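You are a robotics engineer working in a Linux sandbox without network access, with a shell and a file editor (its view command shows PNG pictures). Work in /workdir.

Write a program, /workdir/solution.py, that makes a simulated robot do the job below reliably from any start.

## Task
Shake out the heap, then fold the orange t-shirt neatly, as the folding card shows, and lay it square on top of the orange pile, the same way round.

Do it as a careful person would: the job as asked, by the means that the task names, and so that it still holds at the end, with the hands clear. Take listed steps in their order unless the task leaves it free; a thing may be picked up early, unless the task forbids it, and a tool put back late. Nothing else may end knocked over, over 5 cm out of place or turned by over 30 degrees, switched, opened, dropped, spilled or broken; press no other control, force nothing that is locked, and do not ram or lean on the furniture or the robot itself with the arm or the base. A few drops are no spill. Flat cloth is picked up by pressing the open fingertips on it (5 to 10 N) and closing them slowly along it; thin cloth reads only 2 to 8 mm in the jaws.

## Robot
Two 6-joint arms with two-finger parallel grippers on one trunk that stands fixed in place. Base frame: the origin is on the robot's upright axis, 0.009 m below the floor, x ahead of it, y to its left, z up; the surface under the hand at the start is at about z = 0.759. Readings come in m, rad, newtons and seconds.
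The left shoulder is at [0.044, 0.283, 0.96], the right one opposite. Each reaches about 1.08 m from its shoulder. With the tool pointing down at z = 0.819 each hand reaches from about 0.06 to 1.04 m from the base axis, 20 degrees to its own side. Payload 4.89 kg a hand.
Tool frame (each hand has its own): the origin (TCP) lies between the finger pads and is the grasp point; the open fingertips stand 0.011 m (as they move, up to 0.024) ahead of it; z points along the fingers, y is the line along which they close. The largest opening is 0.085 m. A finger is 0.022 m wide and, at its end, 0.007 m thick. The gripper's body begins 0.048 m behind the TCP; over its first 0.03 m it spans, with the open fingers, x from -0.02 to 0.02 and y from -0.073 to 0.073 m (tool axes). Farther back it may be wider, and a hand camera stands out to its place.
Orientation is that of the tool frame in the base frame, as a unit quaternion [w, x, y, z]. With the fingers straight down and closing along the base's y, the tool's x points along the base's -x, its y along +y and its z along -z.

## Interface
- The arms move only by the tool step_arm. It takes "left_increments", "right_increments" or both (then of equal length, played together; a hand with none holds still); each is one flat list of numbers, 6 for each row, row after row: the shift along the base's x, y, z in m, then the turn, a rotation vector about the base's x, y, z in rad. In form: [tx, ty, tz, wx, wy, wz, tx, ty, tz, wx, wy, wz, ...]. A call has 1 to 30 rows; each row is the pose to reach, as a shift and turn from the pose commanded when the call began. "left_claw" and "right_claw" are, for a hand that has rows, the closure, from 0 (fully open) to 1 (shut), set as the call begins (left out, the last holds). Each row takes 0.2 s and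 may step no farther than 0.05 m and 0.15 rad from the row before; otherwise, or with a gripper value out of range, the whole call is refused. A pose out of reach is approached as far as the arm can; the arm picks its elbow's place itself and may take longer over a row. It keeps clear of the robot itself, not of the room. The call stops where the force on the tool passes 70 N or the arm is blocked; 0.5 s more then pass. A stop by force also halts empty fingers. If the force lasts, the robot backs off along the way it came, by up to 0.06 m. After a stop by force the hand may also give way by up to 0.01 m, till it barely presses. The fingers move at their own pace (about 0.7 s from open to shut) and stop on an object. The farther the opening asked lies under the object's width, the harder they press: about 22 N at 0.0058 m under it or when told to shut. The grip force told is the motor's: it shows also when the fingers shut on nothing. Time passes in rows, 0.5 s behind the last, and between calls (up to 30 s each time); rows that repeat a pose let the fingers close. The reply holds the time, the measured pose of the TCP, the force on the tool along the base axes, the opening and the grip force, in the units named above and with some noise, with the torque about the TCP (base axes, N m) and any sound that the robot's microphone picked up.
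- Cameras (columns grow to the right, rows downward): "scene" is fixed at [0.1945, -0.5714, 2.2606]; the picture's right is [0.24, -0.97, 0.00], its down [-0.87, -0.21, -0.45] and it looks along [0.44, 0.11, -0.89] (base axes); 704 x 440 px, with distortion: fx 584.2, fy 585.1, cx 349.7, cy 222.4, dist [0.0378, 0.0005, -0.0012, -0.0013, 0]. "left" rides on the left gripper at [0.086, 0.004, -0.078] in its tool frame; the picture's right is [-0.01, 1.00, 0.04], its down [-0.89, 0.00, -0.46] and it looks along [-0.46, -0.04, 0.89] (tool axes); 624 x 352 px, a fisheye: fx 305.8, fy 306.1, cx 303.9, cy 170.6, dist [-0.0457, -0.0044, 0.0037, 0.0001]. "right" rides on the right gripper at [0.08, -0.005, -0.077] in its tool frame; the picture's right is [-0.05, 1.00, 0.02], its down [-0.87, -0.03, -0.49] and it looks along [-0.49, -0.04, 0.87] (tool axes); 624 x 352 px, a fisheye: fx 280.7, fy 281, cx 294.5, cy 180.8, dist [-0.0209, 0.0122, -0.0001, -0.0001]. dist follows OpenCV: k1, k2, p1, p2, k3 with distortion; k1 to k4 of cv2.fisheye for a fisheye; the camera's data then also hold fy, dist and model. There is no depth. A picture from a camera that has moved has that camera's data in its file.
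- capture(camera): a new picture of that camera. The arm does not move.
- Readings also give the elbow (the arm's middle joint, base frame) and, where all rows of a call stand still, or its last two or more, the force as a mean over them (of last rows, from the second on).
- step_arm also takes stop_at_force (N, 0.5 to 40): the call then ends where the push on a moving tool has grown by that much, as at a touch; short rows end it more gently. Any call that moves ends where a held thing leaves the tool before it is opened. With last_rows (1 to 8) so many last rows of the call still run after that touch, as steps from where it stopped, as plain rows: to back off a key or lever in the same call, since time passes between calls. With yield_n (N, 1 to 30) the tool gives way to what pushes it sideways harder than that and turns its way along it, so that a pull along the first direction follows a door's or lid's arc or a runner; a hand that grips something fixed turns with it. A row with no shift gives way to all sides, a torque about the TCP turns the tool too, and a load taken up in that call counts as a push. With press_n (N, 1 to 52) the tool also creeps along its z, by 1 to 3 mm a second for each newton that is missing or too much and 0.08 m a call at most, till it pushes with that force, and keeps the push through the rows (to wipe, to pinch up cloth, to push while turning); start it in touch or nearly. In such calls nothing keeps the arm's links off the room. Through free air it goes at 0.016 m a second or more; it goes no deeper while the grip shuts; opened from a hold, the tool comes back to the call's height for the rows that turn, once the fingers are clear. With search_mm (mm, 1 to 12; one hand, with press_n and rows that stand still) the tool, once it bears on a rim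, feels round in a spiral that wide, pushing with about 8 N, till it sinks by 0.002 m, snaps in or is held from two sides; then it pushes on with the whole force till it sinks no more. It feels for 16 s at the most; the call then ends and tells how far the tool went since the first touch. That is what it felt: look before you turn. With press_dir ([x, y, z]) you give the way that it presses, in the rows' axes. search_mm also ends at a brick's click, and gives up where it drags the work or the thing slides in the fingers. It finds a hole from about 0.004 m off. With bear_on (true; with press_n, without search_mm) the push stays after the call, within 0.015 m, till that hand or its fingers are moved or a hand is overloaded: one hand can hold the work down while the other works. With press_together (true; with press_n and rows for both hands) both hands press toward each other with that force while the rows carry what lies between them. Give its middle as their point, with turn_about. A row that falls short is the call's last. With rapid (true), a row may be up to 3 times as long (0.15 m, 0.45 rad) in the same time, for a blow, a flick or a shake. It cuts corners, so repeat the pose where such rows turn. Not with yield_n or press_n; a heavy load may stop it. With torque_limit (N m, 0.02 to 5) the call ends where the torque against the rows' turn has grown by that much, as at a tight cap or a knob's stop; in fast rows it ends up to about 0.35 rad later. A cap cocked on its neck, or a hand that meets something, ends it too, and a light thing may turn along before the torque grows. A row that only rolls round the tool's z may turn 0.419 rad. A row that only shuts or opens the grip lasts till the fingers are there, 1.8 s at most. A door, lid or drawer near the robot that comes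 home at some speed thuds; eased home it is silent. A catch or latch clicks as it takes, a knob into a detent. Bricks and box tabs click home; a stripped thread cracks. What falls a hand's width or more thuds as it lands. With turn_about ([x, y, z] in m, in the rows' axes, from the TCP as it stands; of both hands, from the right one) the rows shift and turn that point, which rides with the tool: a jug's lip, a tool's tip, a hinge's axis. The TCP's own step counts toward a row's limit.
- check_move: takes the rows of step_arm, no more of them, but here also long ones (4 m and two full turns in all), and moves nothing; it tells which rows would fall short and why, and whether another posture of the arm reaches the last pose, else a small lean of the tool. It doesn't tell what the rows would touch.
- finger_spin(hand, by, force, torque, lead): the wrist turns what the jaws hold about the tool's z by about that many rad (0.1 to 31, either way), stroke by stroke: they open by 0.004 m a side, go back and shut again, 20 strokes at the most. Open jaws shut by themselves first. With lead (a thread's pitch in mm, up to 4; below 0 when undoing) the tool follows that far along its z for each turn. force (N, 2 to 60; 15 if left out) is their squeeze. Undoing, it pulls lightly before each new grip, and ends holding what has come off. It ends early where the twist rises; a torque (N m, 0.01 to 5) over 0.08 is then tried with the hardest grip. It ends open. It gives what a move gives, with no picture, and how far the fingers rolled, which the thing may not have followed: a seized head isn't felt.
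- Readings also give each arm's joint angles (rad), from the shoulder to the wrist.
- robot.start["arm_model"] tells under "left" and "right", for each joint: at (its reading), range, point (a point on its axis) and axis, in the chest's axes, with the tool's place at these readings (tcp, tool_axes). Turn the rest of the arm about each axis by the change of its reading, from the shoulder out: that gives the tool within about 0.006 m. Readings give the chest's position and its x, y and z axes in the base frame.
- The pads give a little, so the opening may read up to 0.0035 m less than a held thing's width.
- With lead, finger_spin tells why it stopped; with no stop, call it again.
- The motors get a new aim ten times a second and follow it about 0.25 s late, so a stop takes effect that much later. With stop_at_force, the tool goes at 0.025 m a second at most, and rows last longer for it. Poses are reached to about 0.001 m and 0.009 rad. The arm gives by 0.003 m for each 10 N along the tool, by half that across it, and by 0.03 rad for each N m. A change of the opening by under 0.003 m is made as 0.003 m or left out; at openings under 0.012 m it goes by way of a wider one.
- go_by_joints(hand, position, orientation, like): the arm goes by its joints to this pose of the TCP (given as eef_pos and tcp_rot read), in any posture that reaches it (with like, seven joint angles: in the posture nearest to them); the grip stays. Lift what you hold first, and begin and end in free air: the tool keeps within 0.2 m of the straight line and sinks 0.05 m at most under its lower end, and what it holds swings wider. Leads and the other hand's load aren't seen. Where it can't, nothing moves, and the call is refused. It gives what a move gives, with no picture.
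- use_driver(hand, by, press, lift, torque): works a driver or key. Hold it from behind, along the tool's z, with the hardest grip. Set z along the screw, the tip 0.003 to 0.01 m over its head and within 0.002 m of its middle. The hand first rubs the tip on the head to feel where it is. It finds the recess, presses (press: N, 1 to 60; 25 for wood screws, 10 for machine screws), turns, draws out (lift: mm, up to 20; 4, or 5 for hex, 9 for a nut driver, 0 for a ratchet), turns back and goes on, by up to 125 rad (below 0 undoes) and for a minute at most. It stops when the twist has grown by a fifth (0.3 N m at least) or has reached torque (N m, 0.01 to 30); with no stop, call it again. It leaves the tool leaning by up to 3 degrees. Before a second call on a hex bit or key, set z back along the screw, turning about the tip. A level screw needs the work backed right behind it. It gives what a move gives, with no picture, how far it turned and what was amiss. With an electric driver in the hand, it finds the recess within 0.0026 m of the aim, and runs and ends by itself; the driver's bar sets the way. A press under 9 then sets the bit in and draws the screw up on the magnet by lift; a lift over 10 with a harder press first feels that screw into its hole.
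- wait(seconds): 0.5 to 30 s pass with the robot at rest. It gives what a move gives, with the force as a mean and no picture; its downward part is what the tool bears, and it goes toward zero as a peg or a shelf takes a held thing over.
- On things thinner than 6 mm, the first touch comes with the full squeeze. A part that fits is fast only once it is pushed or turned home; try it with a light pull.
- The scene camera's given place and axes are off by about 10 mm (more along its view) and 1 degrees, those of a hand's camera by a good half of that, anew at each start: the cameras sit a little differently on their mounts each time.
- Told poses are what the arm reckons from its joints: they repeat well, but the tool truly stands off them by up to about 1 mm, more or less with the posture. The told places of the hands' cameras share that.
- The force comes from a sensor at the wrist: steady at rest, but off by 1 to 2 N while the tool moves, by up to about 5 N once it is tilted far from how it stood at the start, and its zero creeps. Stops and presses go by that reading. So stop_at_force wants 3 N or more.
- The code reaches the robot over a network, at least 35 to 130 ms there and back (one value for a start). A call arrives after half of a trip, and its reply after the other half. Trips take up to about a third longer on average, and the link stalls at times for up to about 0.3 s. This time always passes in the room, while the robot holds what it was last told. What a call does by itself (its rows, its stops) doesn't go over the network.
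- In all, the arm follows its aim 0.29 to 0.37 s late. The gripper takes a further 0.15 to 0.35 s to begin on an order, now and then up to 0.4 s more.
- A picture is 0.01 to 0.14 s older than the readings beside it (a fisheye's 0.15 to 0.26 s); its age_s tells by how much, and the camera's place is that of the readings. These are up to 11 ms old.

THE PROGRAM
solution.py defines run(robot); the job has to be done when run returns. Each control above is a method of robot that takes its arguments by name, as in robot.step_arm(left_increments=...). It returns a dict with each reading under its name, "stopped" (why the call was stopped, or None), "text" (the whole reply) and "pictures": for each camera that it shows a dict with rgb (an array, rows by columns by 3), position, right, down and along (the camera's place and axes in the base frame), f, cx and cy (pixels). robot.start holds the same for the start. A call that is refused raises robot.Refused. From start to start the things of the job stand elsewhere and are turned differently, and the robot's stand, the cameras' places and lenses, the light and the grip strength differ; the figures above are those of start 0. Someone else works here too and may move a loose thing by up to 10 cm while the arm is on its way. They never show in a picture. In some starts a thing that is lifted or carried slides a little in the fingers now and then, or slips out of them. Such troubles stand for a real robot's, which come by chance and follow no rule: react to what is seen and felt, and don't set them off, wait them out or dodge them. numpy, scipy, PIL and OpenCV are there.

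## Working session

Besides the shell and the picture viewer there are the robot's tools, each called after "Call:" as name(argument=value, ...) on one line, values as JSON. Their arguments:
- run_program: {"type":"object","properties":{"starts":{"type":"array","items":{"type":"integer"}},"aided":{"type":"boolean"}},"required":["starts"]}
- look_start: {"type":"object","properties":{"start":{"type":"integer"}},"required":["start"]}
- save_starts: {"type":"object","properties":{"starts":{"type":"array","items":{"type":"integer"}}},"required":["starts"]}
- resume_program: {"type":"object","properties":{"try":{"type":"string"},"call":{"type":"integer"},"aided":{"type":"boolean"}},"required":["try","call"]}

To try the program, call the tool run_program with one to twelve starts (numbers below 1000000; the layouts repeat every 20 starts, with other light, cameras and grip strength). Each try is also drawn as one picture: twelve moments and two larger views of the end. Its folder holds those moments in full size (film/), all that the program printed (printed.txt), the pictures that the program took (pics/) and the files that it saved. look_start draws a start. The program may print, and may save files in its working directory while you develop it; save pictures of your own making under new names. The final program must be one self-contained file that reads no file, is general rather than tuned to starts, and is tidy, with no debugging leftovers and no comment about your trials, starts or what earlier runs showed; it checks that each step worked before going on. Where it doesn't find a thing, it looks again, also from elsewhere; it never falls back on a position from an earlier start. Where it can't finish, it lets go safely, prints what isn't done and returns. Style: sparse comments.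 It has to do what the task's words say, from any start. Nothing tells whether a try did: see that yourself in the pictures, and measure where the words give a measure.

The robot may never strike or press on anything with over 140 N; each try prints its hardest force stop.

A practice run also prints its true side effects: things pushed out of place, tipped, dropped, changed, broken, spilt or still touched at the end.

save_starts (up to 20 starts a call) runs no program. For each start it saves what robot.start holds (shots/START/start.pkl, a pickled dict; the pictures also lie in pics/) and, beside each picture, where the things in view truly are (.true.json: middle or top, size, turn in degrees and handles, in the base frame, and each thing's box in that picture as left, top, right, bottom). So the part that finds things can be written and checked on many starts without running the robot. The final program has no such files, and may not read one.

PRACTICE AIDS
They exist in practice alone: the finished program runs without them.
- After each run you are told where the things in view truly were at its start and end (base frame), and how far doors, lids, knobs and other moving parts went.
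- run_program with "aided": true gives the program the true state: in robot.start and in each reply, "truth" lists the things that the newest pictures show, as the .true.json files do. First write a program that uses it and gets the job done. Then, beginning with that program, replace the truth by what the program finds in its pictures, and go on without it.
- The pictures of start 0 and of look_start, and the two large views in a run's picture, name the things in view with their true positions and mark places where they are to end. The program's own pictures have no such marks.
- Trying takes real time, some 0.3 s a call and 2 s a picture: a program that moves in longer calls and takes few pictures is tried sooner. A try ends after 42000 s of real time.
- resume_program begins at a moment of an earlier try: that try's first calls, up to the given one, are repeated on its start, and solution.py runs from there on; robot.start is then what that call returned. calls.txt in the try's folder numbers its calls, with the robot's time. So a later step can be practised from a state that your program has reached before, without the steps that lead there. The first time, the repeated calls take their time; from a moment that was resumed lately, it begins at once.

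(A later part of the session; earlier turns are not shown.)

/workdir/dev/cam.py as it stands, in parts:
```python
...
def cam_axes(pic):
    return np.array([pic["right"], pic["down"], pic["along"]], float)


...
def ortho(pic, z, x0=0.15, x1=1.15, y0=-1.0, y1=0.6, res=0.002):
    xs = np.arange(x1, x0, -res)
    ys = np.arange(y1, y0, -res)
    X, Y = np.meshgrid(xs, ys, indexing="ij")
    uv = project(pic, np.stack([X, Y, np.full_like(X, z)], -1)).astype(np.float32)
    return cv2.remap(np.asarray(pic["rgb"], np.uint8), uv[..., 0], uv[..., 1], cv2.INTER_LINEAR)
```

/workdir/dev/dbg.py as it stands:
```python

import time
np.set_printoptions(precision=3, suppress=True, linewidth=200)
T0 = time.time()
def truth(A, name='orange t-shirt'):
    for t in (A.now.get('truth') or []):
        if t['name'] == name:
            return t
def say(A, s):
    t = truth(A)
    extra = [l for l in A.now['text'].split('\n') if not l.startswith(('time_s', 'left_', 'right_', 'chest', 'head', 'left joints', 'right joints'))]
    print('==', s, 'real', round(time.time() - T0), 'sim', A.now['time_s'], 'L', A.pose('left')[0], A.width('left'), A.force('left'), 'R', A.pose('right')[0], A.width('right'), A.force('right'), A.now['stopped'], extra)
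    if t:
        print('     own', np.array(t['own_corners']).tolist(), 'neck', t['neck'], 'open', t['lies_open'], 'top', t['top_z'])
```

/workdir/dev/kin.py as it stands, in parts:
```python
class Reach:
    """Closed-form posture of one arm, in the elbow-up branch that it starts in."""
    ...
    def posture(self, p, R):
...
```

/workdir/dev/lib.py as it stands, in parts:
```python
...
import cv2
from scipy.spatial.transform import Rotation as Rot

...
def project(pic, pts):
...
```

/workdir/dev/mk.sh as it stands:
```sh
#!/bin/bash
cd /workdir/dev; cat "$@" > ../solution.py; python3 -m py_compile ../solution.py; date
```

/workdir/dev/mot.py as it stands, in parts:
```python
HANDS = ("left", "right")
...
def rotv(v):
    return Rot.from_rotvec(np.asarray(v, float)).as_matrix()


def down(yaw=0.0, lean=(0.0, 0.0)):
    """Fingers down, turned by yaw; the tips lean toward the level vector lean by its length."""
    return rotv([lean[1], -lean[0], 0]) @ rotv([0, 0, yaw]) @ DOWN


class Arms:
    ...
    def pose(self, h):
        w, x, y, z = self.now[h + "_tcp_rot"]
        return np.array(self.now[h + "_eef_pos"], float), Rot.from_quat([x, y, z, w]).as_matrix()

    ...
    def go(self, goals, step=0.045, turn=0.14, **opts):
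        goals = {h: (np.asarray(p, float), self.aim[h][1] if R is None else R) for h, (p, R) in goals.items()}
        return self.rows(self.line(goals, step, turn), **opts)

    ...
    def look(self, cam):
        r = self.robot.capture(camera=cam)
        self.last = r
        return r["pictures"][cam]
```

View /workdir/pics/a.png

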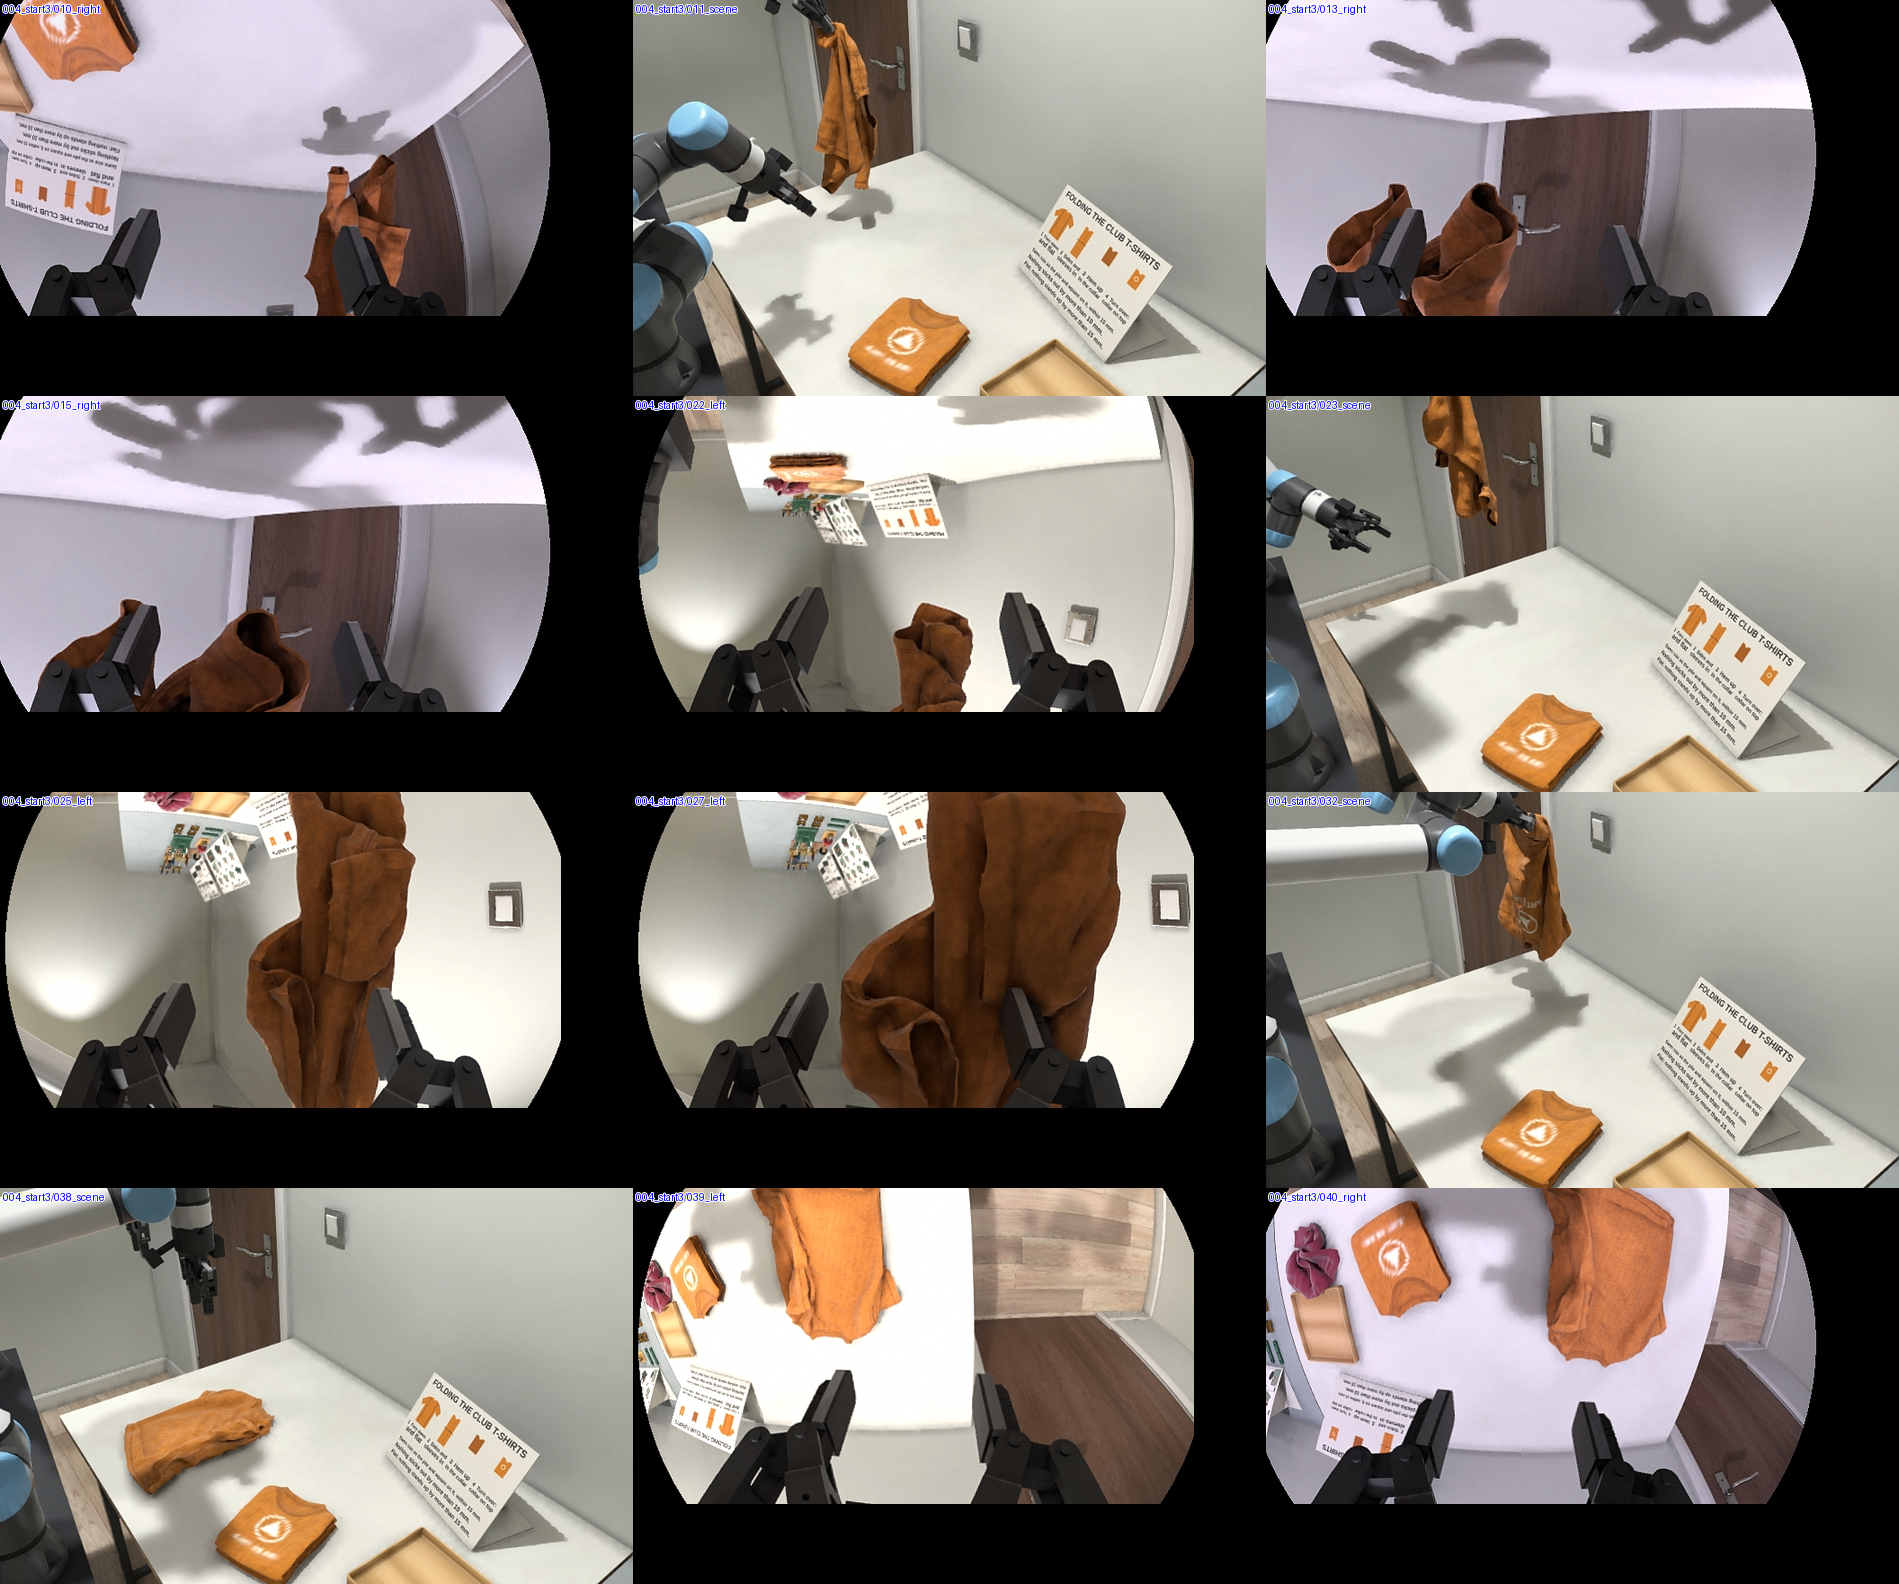

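```bash
cd /workdir/dev && cat > e3.py <<'EOF'

import pickle
def run(robot):
    print('begin', time.ctime())
    A = Arms(robot)
    K = {h: Reach(robot.start, h) for h in HANDS}
    pic = robot.start['pictures']['right']
    p0, R0 = A.pose('right')
    mp, mR = R0.T @ (pic['position'] - p0), R0.T @ cam_axes(pic).T
    sight = mR @ np.array([0, -0.2, 1.0]); sight /= np.linalg.norm(sight)
    def facing(target, dist, yaw, lean=(0, 0), off=(0, 0)):
        R = down(yaw, lean)
        return np.array(target) + [*off, 0] - R @ (mp + sight * dist), R
    A.go({'left': ([0.36, 0.25, 1.3], down(0, [-0.1, 0])), 'right': ([0.36, -0.35, 1.3], down(0, [-0.1, 0]))})
    A.look('left'); A.look('right')
    A.go({'left': ([0.52, 0.25, 1.3], down()), 'right': ([0.55, -0.35, 1.3], down())})
    A.look('left'); A.look('right')
    T = A.last['truth']
    log = {'truth': T}
    pile = max([t for t in T if t['name'].startswith('folded')], key=lambda t: t['top_z'])
    c = np.array([*pile['centre'][:2], pile['top_z']])
    for dist, yaw, off in [(0.5, 0, (0, 0.2)), (0.25, 0, (0, 0)), (0.3, -1.5, (0, 0)), (0.5, -1.5, (-0.1, 0)), (0.5, 0, (0, -0.05)), (0.5, 1.5, (-0.1, 0)), (0.3, 1.5, (0, 0))]:
        A.go({'right': facing(c, dist + 0.05, yaw, off=off)})
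        say(A, 'view')
        A.look('right')
    A.go({'right': ([0.5, c[1] + 0.3, 1.0], down())}, claw={'right': 0.6})
    A.go({'right': ([0.5, c[1] + 0.3, 0.805], down())})
    A.go({'right': ([0.5, c[1] + 0.3, 0.745], down())}, stop_at_force=4)
    say(A, 'touch')
    A.now = robot.wait(seconds=0.5)
    say(A, 'rest')
    A.go({'right': ([0.5, -0.35, 0.95], down()), 'left': ([0.5, 0.3, 0.95], down())})
    say(A, 'home')
    rng = np.random.default_rng(int(abs(p0[0]) * 1e4))
    log['checks'] = []
    for k in range(90):
        m = np.array([rng.uniform(0.35, 0.7), rng.uniform(-0.45, 0.25)])
        a = rng.uniform(-2.0, 2.0); d = rng.uniform(0.08, 0.4); z = rng.choice([0.8, 0.85, 1.15])
        v = np.array([-np.sin(a), np.cos(a)])
        l = rng.choice([0, 0.15, 0.3])
        G = {'left': (np.r_[m + v * d / 2, z], down(np.clip(a - rng.choice([1.57, 0]), -2.6, 1.6), -v * l)), 'right': (np.r_[m - v * d / 2, z], down(np.clip(a + rng.choice([1.57, 0]), -1.6, 2.6), v * l))}
        if min(K[h].posture(*G[h])['spare'] for h in HANDS) < 0.01:
            continue
        P = {h: [(A.aim[h][0] + (G[h][0] - A.aim[h][0]) * i / 10, rotv(Rot.from_matrix(G[h][1] @ A.aim[h][1].T).as_rotvec() * i / 10) @ A.aim[h][1]) for i in range(1, 11)] for h in HANDS}
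        r = robot.check_move(**{h + '_increments': [float(x) for p, R in P[h] for x in (*(p - A.aim[h][0]), *Rot.from_matrix(R @ A.aim[h][1].T).as_rotvec())] for h in HANDS})
        r.pop('truth', None)
        log['checks'].append((P, r))
    pickle.dump(log, open('log.pkl', 'wb'))
    print('end', time.ctime())
EOF
python3 - <<'EOF'
s=open('dbg.py').read()
s=s.replace("print('==',","note('==',").replace("print('     own'","note('     own'")
s+='''
def note(*a):
    with open('notes.txt', 'a') as f:
        print(*a, file=f)
'''
open('dbg.py','w').write(s)
EOF
./mk.sh cam.py mot.py kin.py dbg.py e3.py
```

```text
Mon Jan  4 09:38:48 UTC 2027
```

Call:
run_program(starts=[0,1,2,4,6,7,8,12,14,15,16,18], aided=true)

```text
start 0: the program crashed; ended at 5 s after 6 calls; force stops 0; side effects: none; picture: runs/005_start0/film.png
truly, at the start (base frame, m): orange t-shirt middle [0.8, -0.05, 0.791], its own corners (two of the hem, then the upper outer ends) [[0.872, -0.017, 0.761], [0.807, -0.051, 0.761], [0.718, 0.024, 0.76], [0.879, -0.102, 0.76]], the middle of its top edge [0.713, -0.059, 0.764], 20% lying open; folded orange t-shirt middle [0.645, -0.574, 0.789]; folded orange t-shirt middle [0.645, -0.574, 0.769]
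truly, at the end (base frame, m): orange t-shirt middle [0.8, -0.05, 0.791], its own corners (two of the hem, then the upper outer ends) [[0.872, -0.017, 0.761], [0.807, -0.051, 0.761], [0.718, 0.024, 0.76], [0.879, -0.102, 0.76]], the middle of its top edge [0.713, -0.059, 0.764], 20% lying open
begin Mon Jan  4 09:39:37 2027
Traceback (most recent call last):
  File "solution.py", line 193, in run
    pile = max([t for t in T if t['name'].startswith('folded')], key=lambda t: t['top_z'])
ValueError: max() iterable argument is empty

start 1: the program crashed; ended at 4 s after 6 calls; force stops 0; side effects: none; picture: runs/005_start1/film.png
truly, at the start (base frame, m): orange t-shirt middle [0.742, 0.011, 0.79], its own corners (two of the hem, then the upper outer ends) [[0.82, -0.002, 0.76], [0.748, 0.006, 0.76], [0.716, 0.118, 0.759], [0.778, -0.076, 0.759]], the middle of its top edge [0.666, 0.052, 0.763], 20% lying open; folded orange t-shirt middle [0.441, -0.507, 0.788]
truly, at the end (base frame, m): orange t-shirt middle [0.742, 0.011, 0.79], its own corners (two of the hem, then the upper outer ends) [[0.82, -0.002, 0.76], [0.748, 0.006, 0.76], [0.716, 0.118, 0.759], [0.778, -0.076, 0.759]], the middle of its top edge [0.666, 0.052, 0.763], 20% lying open
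begin Mon Jan  4 09:40:05 2027
Traceback (most recent call last):
  File "solution.py", line 193, in run
    pile = max([t for t in T if t['name'].startswith('folded')], key=lambda t: t['top_z'])
ValueError: max() iterable argument is empty

start 2: the program crashed; ended at 6 s after 6 calls; force stops 0; side effects: none; picture: runs/005_start2/film.png
truly, at the start (base frame, m): orange t-shirt middle [0.776, -0.144, 0.781], its own corners (two of the hem, then the upper outer ends) [[0.855, -0.15, 0.751], [0.782, -0.148, 0.75], [0.74, -0.039, 0.75], [0.82, -0.227, 0.75]], the middle of its top edge [0.696, -0.11, 0.754], 21% lying open
truly, at the end (base frame, m): orange t-shirt middle [0.776, -0.144, 0.781], its own corners (two of the hem, then the upper outer ends) [[0.855, -0.15, 0.751], [0.782, -0.148, 0.75], [0.74, -0.039, 0.75], [0.82, -0.227, 0.75]], the middle of its top edge [0.696, -0.11, 0.754], 21% lying open
begin Mon Jan  4 09:40:05 2027
Traceback (most recent call last):
  File "solution.py", line 193, in run
    pile = max([t for t in T if t['name'].startswith('folded')], key=lambda t: t['top_z'])
ValueError: max() iterable argument is empty

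start 4: the program crashed; ended at 5 s after 6 calls; force stops 0; side effects: none; picture: runs/005_start4/film.png
truly, at the start (base frame, m): orange t-shirt middle [0.737, 0.188, 0.773], its own corners (two of the hem, then the upper outer ends) [[0.816, 0.179, 0.743], [0.743, 0.183, 0.743], [0.705, 0.294, 0.743], [0.778, 0.103, 0.743]], the middle of its top edge [0.658, 0.225, 0.747], 20% lying open
truly, at the end (base frame, m): orange t-shirt middle [0.737, 0.188, 0.773], its own corners (two of the hem, then the upper outer ends) [[0.816, 0.179, 0.743], [0.743, 0.183, 0.743], [0.705, 0.294, 0.743], [0.778, 0.103, 0.743]], the middle of its top edge [0.658, 0.225, 0.747], 20% lying open
begin Mon Jan  4 09:40:03 2027
Traceback (most recent call last):
  File "solution.py", line 193, in run
    pile = max([t for t in T if t['name'].startswith('folded')], key=lambda t: t['top_z'])
ValueError: max() iterable argument is empty

start 6: the program crashed; ended at 5 s after 6 calls; force stops 0; side effects: none; picture: runs/005_start6/film.png
truly, at the start (base frame, m): orange t-shirt middle [0.809, -0.059, 0.774], its own corners (two of the hem, then the upper outer ends) [[0.887, -0.049, 0.743], [0.816, -0.062, 0.743], [0.753, 0.036, 0.743], [0.869, -0.132, 0.743]], the middle of its top edge [0.724, -0.042, 0.747], 21% lying open
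truly, at the end (base frame, m): orange t-shirt middle [0.809, -0.059, 0.774], its own corners (two of the hem, then the upper outer ends) [[0.887, -0.049, 0.743], [0.816, -0.062, 0.743], [0.753, 0.036, 0.743], [0.869, -0.132, 0.743]], the middle of its top edge [0.724, -0.042, 0.747], 21% lying open
begin Mon Jan  4 09:39:37 2027
Traceback (most recent call last):
  File "solution.py", line 193, in run
    pile = max([t for t in T if t['name'].startswith('folded')], key=lambda t: t['top_z'])
ValueError: max() iterable argument is empty

start 7: the program crashed; ended at 4 s after 6 calls; force stops 0; side effects: none; picture: runs/005_start7/film.png
truly, at the start (base frame, m): orange t-shirt middle [0.864, -0.165, 0.772], its own corners (two of the hem, then the upper outer ends) [[0.939, -0.19, 0.741], [0.869, -0.171, 0.741], [0.855, -0.055, 0.741], [0.886, -0.256, 0.741]], the middle of its top edge [0.794, -0.112, 0.745], 20% lying open; folded orange t-shirt middle [0.586, -0.693, 0.77]; folded orange t-shirt middle [0.586, -0.693, 0.75]
truly, at the end (base frame, m): orange t-shirt middle [0.864, -0.165, 0.772], its own corners (two of the hem, then the upper outer ends) [[0.939, -0.19, 0.741], [0.869, -0.171, 0.741], [0.855, -0.055, 0.741], [0.886, -0.256, 0.741]], the middle of its top edge [0.794, -0.112, 0.745], 20% lying open
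begin Mon Jan  4 09:39:35 2027
Traceback (most recent call last):
  File "solution.py", line 193, in run
    pile = max([t for t in T if t['name'].startswith('folded')], key=lambda t: t['top_z'])
ValueError: max() iterable argument is empty

start 8: the program crashed; ended at 4 s after 6 calls; force stops 0; side effects: none; picture: runs/005_start8/film.png
truly, at the start (base frame, m): orange t-shirt middle [0.706, 0.231, 0.79], its own corners (two of the hem, then the upper outer ends) [[0.785, 0.223, 0.759], [0.712, 0.226, 0.759], [0.673, 0.336, 0.759], [0.748, 0.147, 0.759]], the middle of its top edge [0.627, 0.267, 0.763], 20% lying open
truly, at the end (base frame, m): orange t-shirt middle [0.706, 0.231, 0.79], its own corners (two of the hem, then the upper outer ends) [[0.785, 0.223, 0.759], [0.712, 0.226, 0.759], [0.673, 0.336, 0.759], [0.748, 0.147, 0.759]], the middle of its top edge [0.627, 0.267, 0.763], 20% lying open
begin Mon Jan  4 09:40:05 2027
Traceback (most recent call last):
  File "solution.py", line 193, in run
    pile = max([t for t in T if t['name'].startswith('folded')], key=lambda t: t['top_z'])
ValueError: max() iterable argument is empty

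start 12: the program crashed; ended at 5 s after 6 calls; force stops 0; side effects: none; picture: runs/005_start12/film.png
truly, at the start (base frame, m): orange t-shirt middle [0.706, 0.205, 0.784], its own corners (two of the hem, then the upper outer ends) [[0.783, 0.186, 0.754], [0.712, 0.2, 0.754], [0.689, 0.314, 0.754], [0.735, 0.116, 0.754]], the middle of its top edge [0.633, 0.252, 0.758], 20% lying open
truly, at the end (base frame, m): orange t-shirt middle [0.706, 0.205, 0.784], its own corners (two of the hem, then the upper outer ends) [[0.783, 0.186, 0.754], [0.712, 0.2, 0.754], [0.689, 0.314, 0.754], [0.735, 0.116, 0.754]], the middle of its top edge [0.633, 0.252, 0.758], 20% lying open
begin Mon Jan  4 09:40:03 2027
Traceback (most recent call last):
  File "solution.py", line 193, in run
    pile = max([t for t in T if t['name'].startswith('folded')], key=lambda t: t['top_z'])
ValueError: max() iterable argument is empty

start 14: the program crashed; ended at 5 s after 6 calls; force stops 0; side effects: none; picture: runs/005_start14/film.png
truly, at the start (base frame, m): orange t-shirt middle [0.783, -0.22, 0.779], its own corners (two of the hem, then the upper outer ends) [[0.861, -0.23, 0.749], [0.789, -0.225, 0.749], [0.751, -0.115, 0.749], [0.823, -0.306, 0.749]], the middle of its top edge [0.704, -0.184, 0.753], 20% lying open
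truly, at the end (base frame, m): orange t-shirt middle [0.783, -0.22, 0.779], its own corners (two of the hem, then the upper outer ends) [[0.861, -0.23, 0.749], [0.789, -0.225, 0.749], [0.751, -0.115, 0.749], [0.823, -0.306, 0.749]], the middle of its top edge [0.704, -0.184, 0.753], 20% lying open
begin Mon Jan  4 09:40:04 2027
Traceback (most recent call last):
  File "solution.py", line 193, in run
    pile = max([t for t in T if t['name'].startswith('folded')], key=lambda t: t['top_z'])
ValueError: max() iterable argument is empty

start 15: the program crashed; ended at 5 s after 6 calls; force stops 0; side effects: none; picture: runs/005_start15/film.png
truly, at the start (base frame, m): orange t-shirt middle [0.811, 0.252, 0.783], its own corners (two of the hem, then the upper outer ends) [[0.877, 0.296, 0.753], [0.819, 0.253, 0.752], [0.719, 0.312, 0.752], [0.897, 0.214, 0.752]], the middle of its top edge [0.728, 0.229, 0.756], 20% lying open; door lever middle [0.997, 0.634, 1.022], turned to -0.0 degrees (shut 0.0, open 40.0)
truly, at the end (base frame, m): orange t-shirt middle [0.811, 0.252, 0.783], its own corners (two of the hem, then the upper outer ends) [[0.877, 0.296, 0.753], [0.819, 0.253, 0.752], [0.719, 0.312, 0.752], [0.897, 0.214, 0.752]], the middle of its top edge [0.728, 0.229, 0.756], 20% lying open
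truly, parts that move: door lever turns from 0 (shut) to 40 (open) degrees: -0 at the start, -0 to -0 on the way, -0 at the end
begin Mon Jan  4 09:39:37 2027
Traceback (most recent call last):
  File "solution.py", line 193, in run
    pile = max([t for t in T if t['name'].startswith('folded')], key=lambda t: t['top_z'])
ValueError: max() iterable argument is empty

start 16: the program crashed; ended at 5 s after 6 calls; force stops 0; side effects: none; picture: runs/005_start16/film.png
truly, at the start (base frame, m): orange t-shirt middle [0.807, 0.24, 0.788], its own corners (two of the hem, then the upper outer ends) [[0.878, 0.276, 0.758], [0.815, 0.24, 0.758], [0.723, 0.312, 0.758], [0.888, 0.191, 0.758]], the middle of its top edge [0.721, 0.228, 0.762], 20% lying open; folded orange t-shirt middle [0.571, -0.373, 0.786]; folded orange t-shirt middle [0.571, -0.373, 0.766]
truly, at the end (base frame, m): orange t-shirt middle [0.807, 0.24, 0.788], its own corners (two of the hem, then the upper outer ends) [[0.878, 0.276, 0.758], [0.815, 0.24, 0.758], [0.723, 0.312, 0.758], [0.888, 0.191, 0.758]], the middle of its top edge [0.721, 0.228, 0.762], 20% lying open
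begin Mon Jan  4 09:39:33 2027
Traceback (most recent call last):
  File "solution.py", line 193, in run
    pile = max([t for t in T if t['name'].startswith('folded')], key=lambda t: t['top_z'])
ValueError: max() iterable argument is empty

start 18: the program crashed; ended at 5 s after 6 calls; force stops 0; side effects: none; picture: runs/005_start18/film.png
truly, at the start (base frame, m): orange t-shirt middle [0.864, -0.203, 0.786], its own corners (two of the hem, then the upper outer ends) [[0.934, -0.165, 0.756], [0.872, -0.204, 0.756], [0.777, -0.135, 0.756], [0.946, -0.249, 0.756]], the middle of its top edge [0.779, -0.219, 0.76], 21% lying open
truly, at the end (base frame, m): orange t-shirt middle [0.864, -0.203, 0.786], its own corners (two of the hem, then the upper outer ends) [[0.934, -0.165, 0.756], [0.872, -0.204, 0.756], [0.777, -0.135, 0.756], [0.946, -0.249, 0.756]], the middle of its top edge [0.779, -0.219, 0.76], 21% lying open
begin Mon Jan  4 09:39:36 2027
Traceback (most recent call last):
  File "solution.py", line 193, in run
    pile = max([t for t in T if t['name'].startswith('folded')], key=lambda t: t['top_z'])
ValueError: max() iterable argument is empty
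```

```bash
cd /workdir/dev && cat > util.py <<'EOF'
import json, glob, os
import numpy as np
from PIL import Image
def load(png):
    d=json.load(open(png[:-4]+'.json'))
    for k in ('position','right','down','along','dist'): d[k]=np.array(d[k])
    d['rgb']=np.array(Image.open(png).convert('RGB')); d['name']=png
    return d
def pics(run, cam=''):
    return [load(f) for f in sorted(glob.glob(f'/workdir/runs/{run}/pics/*{cam}.png'))]
def grid(ims, cols, out='/workdir/pics/a.png'):
    ims=[np.dstack([i]*3) if i.ndim==2 else i for i in ims]
    h=max(i.shape[0] for i in ims); w=max(i.shape[1] for i in ims)
    W=np.zeros((h*((len(ims)+cols-1)//cols),w*cols,3),np.uint8)
    for k,i in enumerate(ims): W[h*(k//cols):h*(k//cols)+i.shape[0],w*(k%cols):w*(k%cols)+i.shape[1]]=i
    Image.fromarray(W).save(out)
EOF
python3 -c "
from util import *
from cam import *
ims=[]
for s in [0,2,7,12,15,18]:
    P=pics(f'005_start{s}')[3:]
    for p in P: ims.append(ortho(p,0.755,x0=0.1,x1=1.2,y0=-1.1,y1=0.7,res=0.004))
grid(ims,4)
"
```

```text
(no output)
```

View /workdir/pics/a.png

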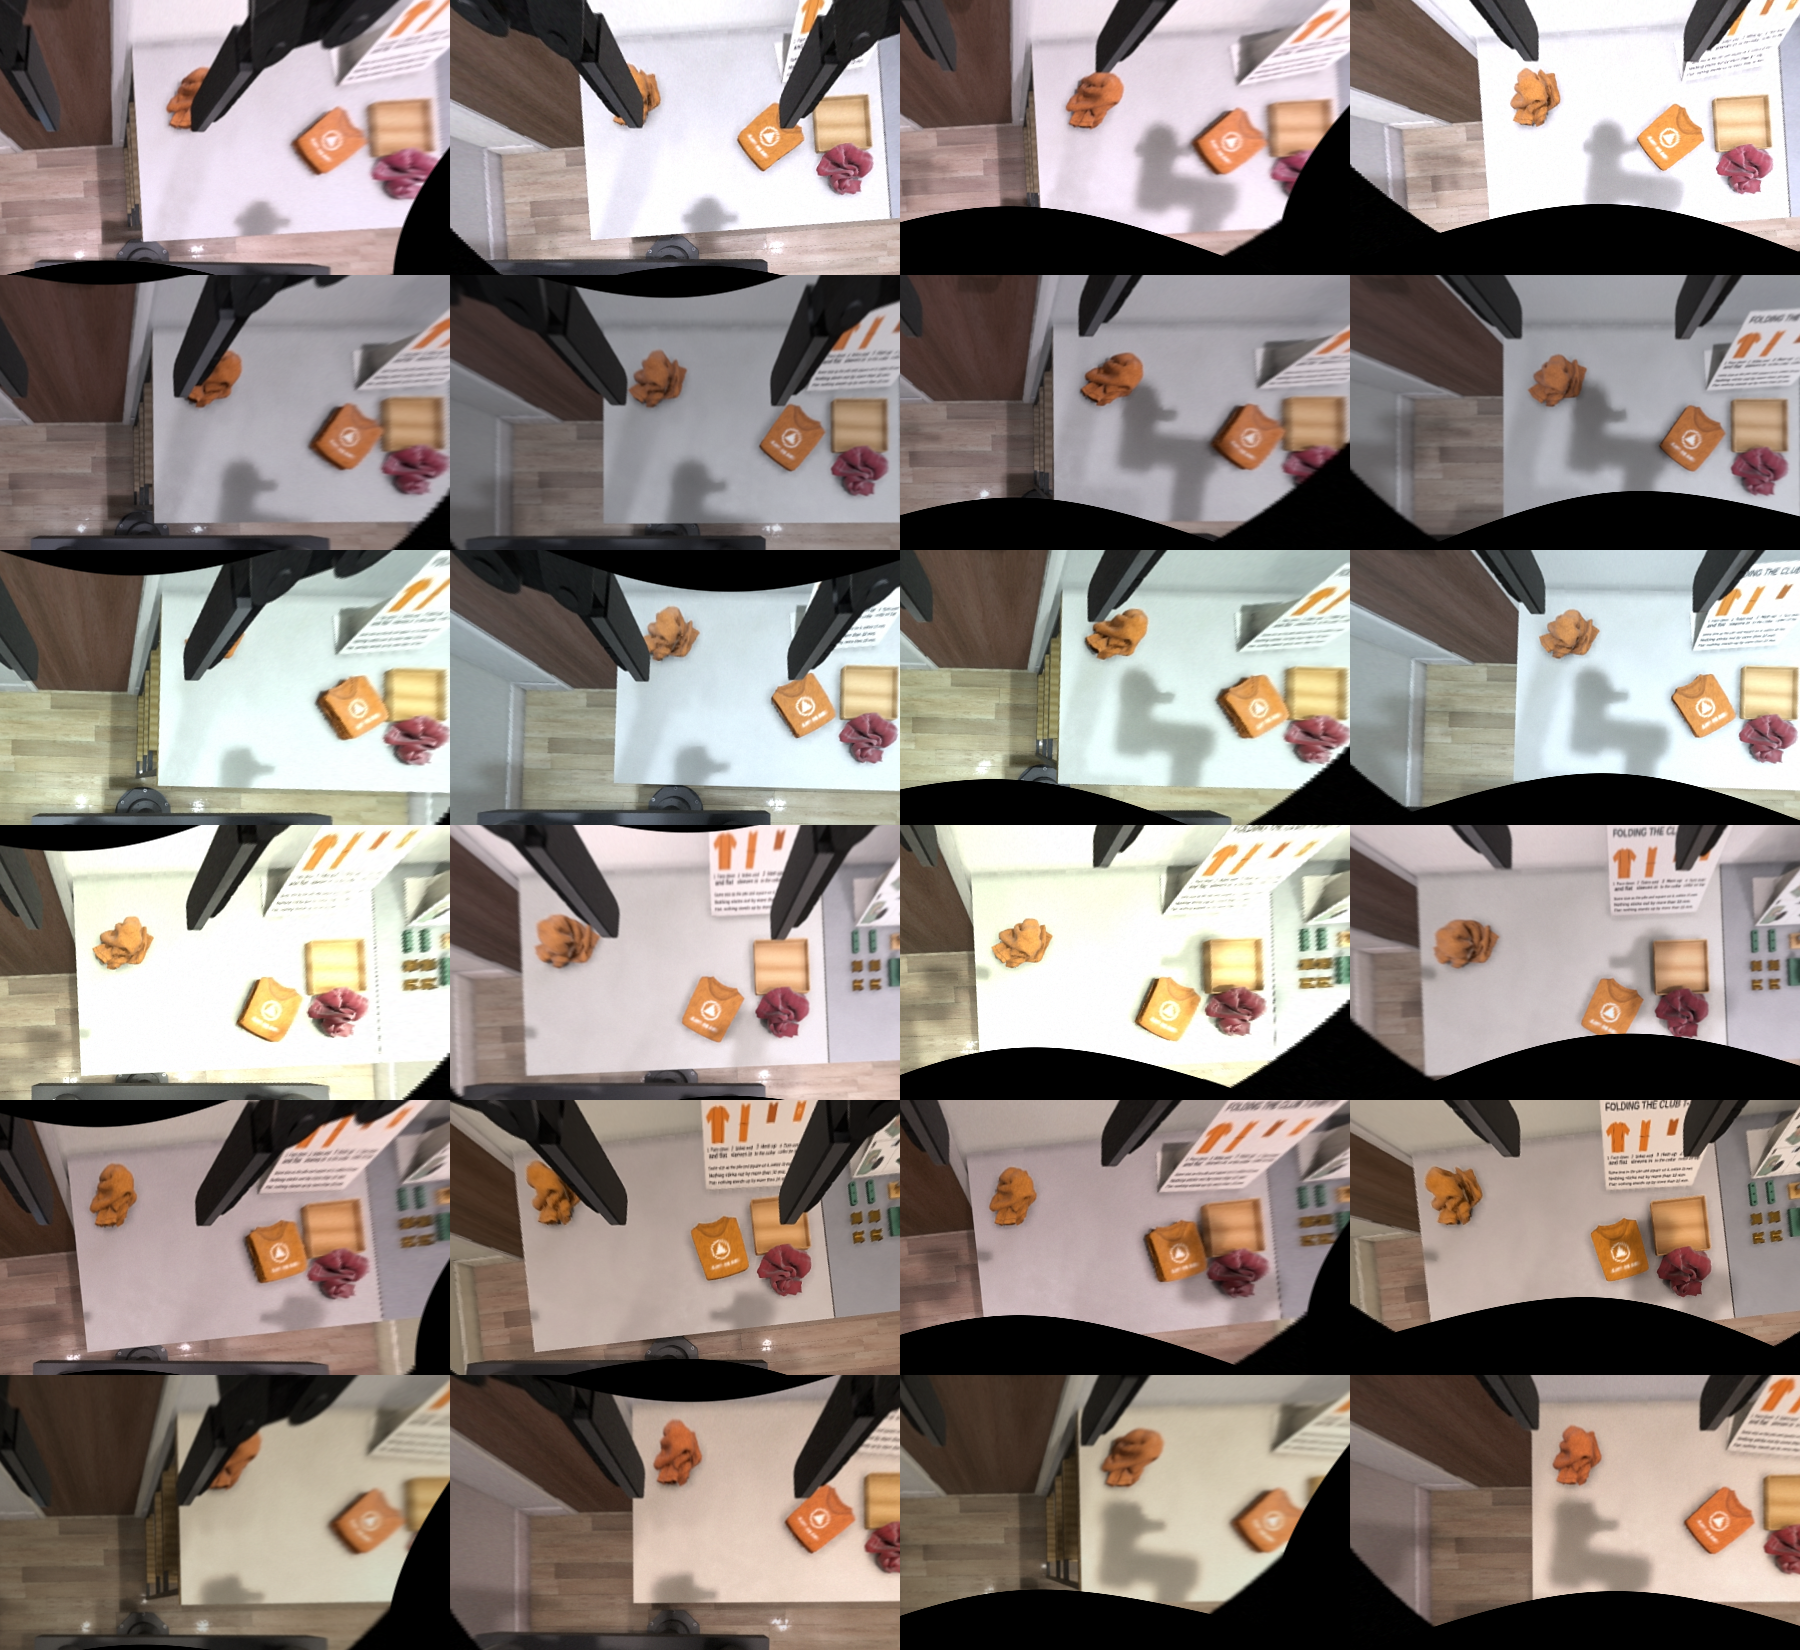

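```bash
cd /workdir/dev && cat > see.py <<'EOF'


class Plan:
    """A level grid on which pictures are drawn from above: +x is up, +y is to the left."""

    def __init__(self, lo, hi, res):
        self.hi, self.res = np.asarray(hi, float), res
        n = np.round((self.hi - lo) / res).astype(int)
        self.shape = tuple(n)
        self.xy = self.hi - res * np.stack(np.meshgrid(np.arange(n[0]), np.arange(n[1]), indexing="ij"), -1)

    def pixel(self, xy):
        return ((self.hi - np.asarray(xy)) / self.res)[..., ::-1]

    def place(self, uv):
        return self.hi - self.res * np.asarray(uv, float)[..., ::-1]

    def sample(self, img, xy):
        uv = self.pixel(xy)
        return ndimage.map_coordinates(np.asarray(img, np.float32), [uv[..., 1], uv[..., 0]], order=1, mode="nearest")

    def fill(self, polygon):
        m = np.zeros(self.shape, np.uint8)
        cv2.fillPoly(m, [np.round(self.pixel(polygon) * 16).astype(np.int32)], 1, shift=4)
        return m > 0

    def draw(self, pic, z):
        """The picture as it falls on height z, and how far each cell lies inside its usable part."""
        uv = project(pic, np.dstack([self.xy, np.broadcast_to(z, self.shape)])).astype(np.float32)
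        rgb = cv2.remap(np.asarray(pic["rgb"], np.float32), uv[..., 0], uv[..., 1], cv2.INTER_LINEAR)
        return rgb, cv2.remap(usable(pic), uv[..., 0], uv[..., 1], cv2.INTER_LINEAR)

    def outline(self, mask):
        found = cv2.findContours(mask.astype(np.uint8), cv2.RETR_EXTERNAL, cv2.CHAIN_APPROX_NONE)[0]
        return self.place(max(found, key=cv2.contourArea)[:, 0])


def disc(r):
    r = max(1, int(round(r)))
    return cv2.getStructuringElement(cv2.MORPH_ELLIPSE, (2 * r + 1, 2 * r + 1))


def morph(mask, op, r):
    return cv2.morphologyEx(mask.astype(np.uint8), op, disc(r)) > 0


def usable(pic):
    """Pixel distance from the picture's rim and from the hand's own fingers."""
    if "usable" not in pic:
        h, w = pic["rgb"].shape[:2]
        ok = np.zeros((h, w), np.uint8)
        ok[2:-2, 2:-2] = 1
        if pic.get("model") == "fisheye":
            v, u = np.mgrid[:h, :w]
            ok[np.hypot(u - pic["cx"], v - pic["cy"]) > 1.03 * pic["f"]] = 0
        if "tool" in pic:
            p, R, width = pic["tool"]
            for s in (-1, 1):
                for a, b, x, near, far in ((width / 2 - 0.006, width / 2 + 0.018, 0.017, -0.03, tip_ahead(width) + 0.006),
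                                           (min(width / 2, 0.02), 0.075, 0.025, -0.06, tip_ahead(width) - 0.04)):
                    box = np.array([[i, s * j, k] for i in (-x, x) for j in (a, b) for k in (near, far)])
                    uv = project(pic, p + box @ R.T)
                    uv = uv[uv[:, 0] > -1e3]
                    if len(uv) > 2:
                        cv2.fillConvexPoly(ok, cv2.convexHull(uv.astype(np.int32)), 0)
        pic["usable"] = cv2.distanceTransform(ok, cv2.DIST_L2, 3)
    return pic["usable"]


def tip_ahead(width):
    return np.sqrt(0.057**2 - max(width / 2 - 0.006, 0) ** 2) - 0.033


def balanced(rgb, where):
    """Colours relative to the bare table top."""
    px = rgb[where]
    px = px[px.min(1) >= np.percentile(px.min(1), 55)]
    return rgb / np.maximum(np.median(px, 0), 1)


def warmth(c):
    return (c[..., 0] - c[..., 2]) / (c[..., 0] + c[..., 2] + 0.04)


def redness(c):
    return (c[..., 0] - c[..., 1]) / (c[..., 0] + c[..., 1] + 0.04)


def turn2(a):
    return np.array([[np.cos(a), -np.sin(a)], [np.sin(a), np.cos(a)]])


class Table:
    """The top's own frame: depth from its front edge, and y from its left edge (negative on the top)."""

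    def __init__(self, pics, z):
        plan = Plan((0.1, -0.9), (1.25, 0.8), 0.004)
        views = {}
        for pic in pics:
            rgb, w = plan.draw(pic, z)
            light = cv2.GaussianBlur(np.log(rgb[..., 2] + 12), (0, 0), 0.8)
            views.setdefault(pic["camera"], []).append(np.where(w > 3, light, np.nan))

        def profile(pts, score):
            per_camera = []
            for lights in views.values():
                s = np.concatenate([score(plan.sample(light, pts)) for light in lights], 1)
                seen = np.isfinite(s)
                per_camera.append(np.where(seen, s, 0).sum(1) / (seen.sum(1) + 20))
            return np.min([ndimage.maximum_filter1d(s, 5) for s in per_camera], 0) + 0.3 * np.mean(per_camera, 0)

        step = lambda v: np.clip(np.roll(v, -2, 0) - np.roll(v, 2, 0), -0.3, 0.3)
        groove = lambda v: np.clip(np.roll(v, -7, 0) + np.roll(v, 7, 0) - 2 * v, -0.1, 0.1)
        mesh = lambda a, b: np.stack(np.meshgrid(a, b, indexing="ij"), -1)
        xs, ys = np.arange(0.14, 0.48, 0.004), np.arange(0.7, -0.3, -0.004)
        best = None
        for a in np.radians(np.arange(-16, 16.1, 1.0)):
            side = profile(mesh(ys, np.arange(0.4, 0.85, 0.008))[..., ::-1] @ turn2(a).T, step)[3:-3]
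            left = ys[3 + side.argmax()]
            front = profile(mesh(xs, left - np.arange(0.03, 0.7, 0.008)) @ turn2(a).T, step)[3:-3]
            if best is None or side.max() + front.max() > best[0]:
                best = side.max() + front.max(), min(side.max(), front.max()), a, xs[3 + front.argmax()], left
        _, self.contrast, self.angle, front, left = best
        self.axes, self.z = turn2(self.angle), z
        self.corner = self.axes @ [front, left]
        ds = np.arange(0.62, 0.92, 0.004)
        back = profile(self.base(mesh(ds, -np.arange(0.03, 0.6, 0.008))), groove)[8:-8]
        self.depth = ds[8 + back.argmax()]

    def base(self, q):
        return self.corner + np.asarray(q, float) @ self.axes.T

    def own(self, xy):
        return (np.asarray(xy, float)[..., :2] - self.corner) @ self.axes

    def inside(self, xy):
        q = self.own(xy)
        return np.minimum(np.minimum(q[..., 0], self.depth - q[..., 0]), -q[..., 1])


def mosaic(plan, pics, z, table):
    total, weight = np.zeros((*plan.shape, 3), np.float32), np.zeros(plan.shape, np.float32)
    top = table.inside(plan.xy) > 0.01
    for pic in pics:
        rgb, w = plan.draw(pic, z)
        if (top & (w > 2)).sum() < 200:
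            continue
        slant = np.linalg.norm(plan.xy - pic["position"][:2], axis=-1) / (pic["position"][2] - z)
        w = np.clip((w - 1.5) / 12, 0, 1) * (np.exp(-14 * slant) + 1e-12)
        total += (balanced(rgb, top & (w > 0)) * w[..., None]).astype(np.float32)
        weight += w
    return total / np.maximum(weight, 1e-30)[..., None], weight > 0


def orange_blobs(plan, colour, where):
    """Patches of orange cloth, largest first, each with its print (the pale marks within it)."""
    c = cv2.GaussianBlur(colour, (0, 0), 0.8)
    w, r = warmth(c), redness(c)
    hue = where & (w > 0.15) & (r < 0.8 * w) & (r > 0.1 * w)
    if hue.sum() < 50:
        return []
    strong = hue & (w + r > 0.72 * np.percentile((w + r)[hue], 70))
    strong = morph(ndimage.binary_fill_holes(morph(strong, cv2.MORPH_OPEN, 0.005 / plan.res)), cv2.MORPH_OPEN, 0.02 / plan.res)
    labels, n = ndimage.label(strong)
    blobs = []
    for k in range(1, n + 1):
        m = labels == k
        if m.sum() * plan.res**2 > 0.008:
            core = morph(m, cv2.MORPH_ERODE, 0.02 / plan.res)
            pale = core & (w < 0.6 * np.median(w[m]))
            blobs.append(dict(mask=m, area=m.sum() * plan.res**2, middle=plan.xy[m].mean(0), tone=np.median((w + r)[m]),
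                              print=pale.sum() * plan.res**2))
    return sorted(blobs, key=lambda b: -b["area"])
EOF
sed -i 's/^from scipy.spatial.transform import Rotation as Rot/from scipy import ndimage, optimize\nfrom scipy.spatial import cKDTree\nfrom scipy.spatial.transform import Rotation as Rot/' cam.py
cat cam.py mot.py kin.py see.py > lib.py
cat >> util.py <<'EOF'
import pickle
def withtool(P, s, width=0.085):
    from lib import cam_axes, Rot
    st=pickle.load(open(f'/workdir/shots/{s}/start.pkl','rb'))
    for p in P:
        h=p['name'].split('_')[-1][:-4]; p['camera']=h
        if h=='scene': continue
        w,x,y,z=st[h+'_tcp_rot']; R0=Rot.from_quat([x,y,z,w]).as_matrix(); q=st['pictures'][h]
        mp,mR=R0.T@(q['position']-np.array(st[h+'_eef_pos'])),R0.T@cam_axes(q).T
        R=cam_axes(p).T@mR.T
        p['tool']=(p['position']-R@mp,R,width)
    return P
EOF
cat > t1.py <<'EOF'
from util import *
from lib import *
import time
np.set_printoptions(precision=3,suppress=True)
ims=[]
for s in [0, 1, 2, 4, 6, 7, 8, 12, 14, 15, 16, 18]:
    P=withtool(pics(f'005_start{s}')[3:],s)
    t=time.time()
    T=Table(P,0.75)
    plan=Plan((0.15,-1.1),(1.15,0.6),0.004)
    col,seen=mosaic(plan,P,0.78,T)
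    B=orange_blobs(plan,col,seen&(T.inside(plan.xy)>0.01))
    print(s,round(time.time()-t,1),T.corner,round(np.degrees(T.angle)),round(T.depth,3),round(T.contrast,2),[(T.own(b['middle']),round(b['area'],3),round(float(b['tone']),2),round(b['print'],4)) for b in B])
    im=np.clip(col*200,0,255).astype(np.uint8)
    cv2.polylines(im,[plan.pixel(T.base([[0,-1],[0,0],[T.depth,0],[T.depth,-1]])).astype(np.int32)],False,(0,255,0))
    for b in B: cv2.polylines(im,[plan.pixel(plan.outline(b['mask'])).astype(np.int32)],True,(0,0,255))
    ims.append(im)
grid(ims,4)
EOF
python3 t1.py | sed 's/np.float64//g; s/array//g'
```

```text
0 0.2 [0.235 0.137] 4 0.8 0.22 [(([ 0.359, -0.734]), (0.035), 0.64, (0.0066)), (([ 0.534, -0.227]), (0.023), 0.63, (0.0))]
1 0.3 [0.229 0.252] -2 0.82 0.3 [(([ 0.237, -0.754]), (0.036), 0.73, (0.0054)), (([ 0.523, -0.225]), (0.026), 0.67, (0.0))]
2 0.3 [0.18  0.102] -2 0.844 0.22 [(([ 0.39 , -0.742]), (0.035), 0.67, (0.0054)), (([ 0.593, -0.22 ]), (0.025), 0.63, (0.0))]
4 0.2 [0.212 0.349] -2 0.788 0.3 [(([ 0.195, -0.784]), (0.034), 0.8, (0.0056)), (([ 0.509, -0.139]), (0.024), 0.67, (0.0))]
6 0.2 [0.234 0.144] 1 0.776 0.24 [(([ 0.191, -0.773]), (0.035), 0.66, (0.0053)), (([ 0.545, -0.222]), (0.024), 0.6, (0.0))]
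7 0.3 [0.266 0.063] -2 0.792 0.29 [(([ 0.335, -0.75 ]), (0.035), 0.6, (0.006)), (([ 0.585, -0.228]), (0.023), 0.55, (0.0))]
8 0.3 [0.202 0.372] 1 0.804 0.29 [(([ 0.2  , -0.762]), (0.035), 0.63, (0.0053)), (([ 0.5  , -0.141]), (0.025), 0.63, (0.0))]
12 0.2 [0.202 0.395] 2 0.792 0.23 [(([ 0.231, -0.749]), (0.035), 0.63, (0.0061)), (([ 0.504, -0.201]), (0.025), 0.58, (0.0))]
14 0.2 [ 0.192 -0.108] 6 0.796 0.28 [(([ 0.229, -0.746]), (0.037), 0.71, (0.0059)), (([ 0.563, -0.179]), (0.024), 0.69, (0.0))]
15 0.2 [0.195 0.362] 6 0.796 0.3 [(([ 0.322, -0.779]), (0.036), 0.84, (0.0055)), (([ 0.588, -0.177]), (0.025), 0.74, (0.0))]
16 0.2 [0.202 0.355] 5 0.808 0.3 [(([ 0.313, -0.772]), (0.035), 0.68, (0.0055)), (([ 0.584, -0.162]), (0.025), 0.64, (0.0))]
18 0.2 [ 0.281 -0.027] 1 0.804 0.3 [(([ 0.317, -0.736]), (0.037), 0.72, (0.0057)), (([ 0.576, -0.195]), (0.025), 0.71, (0.0))]
```

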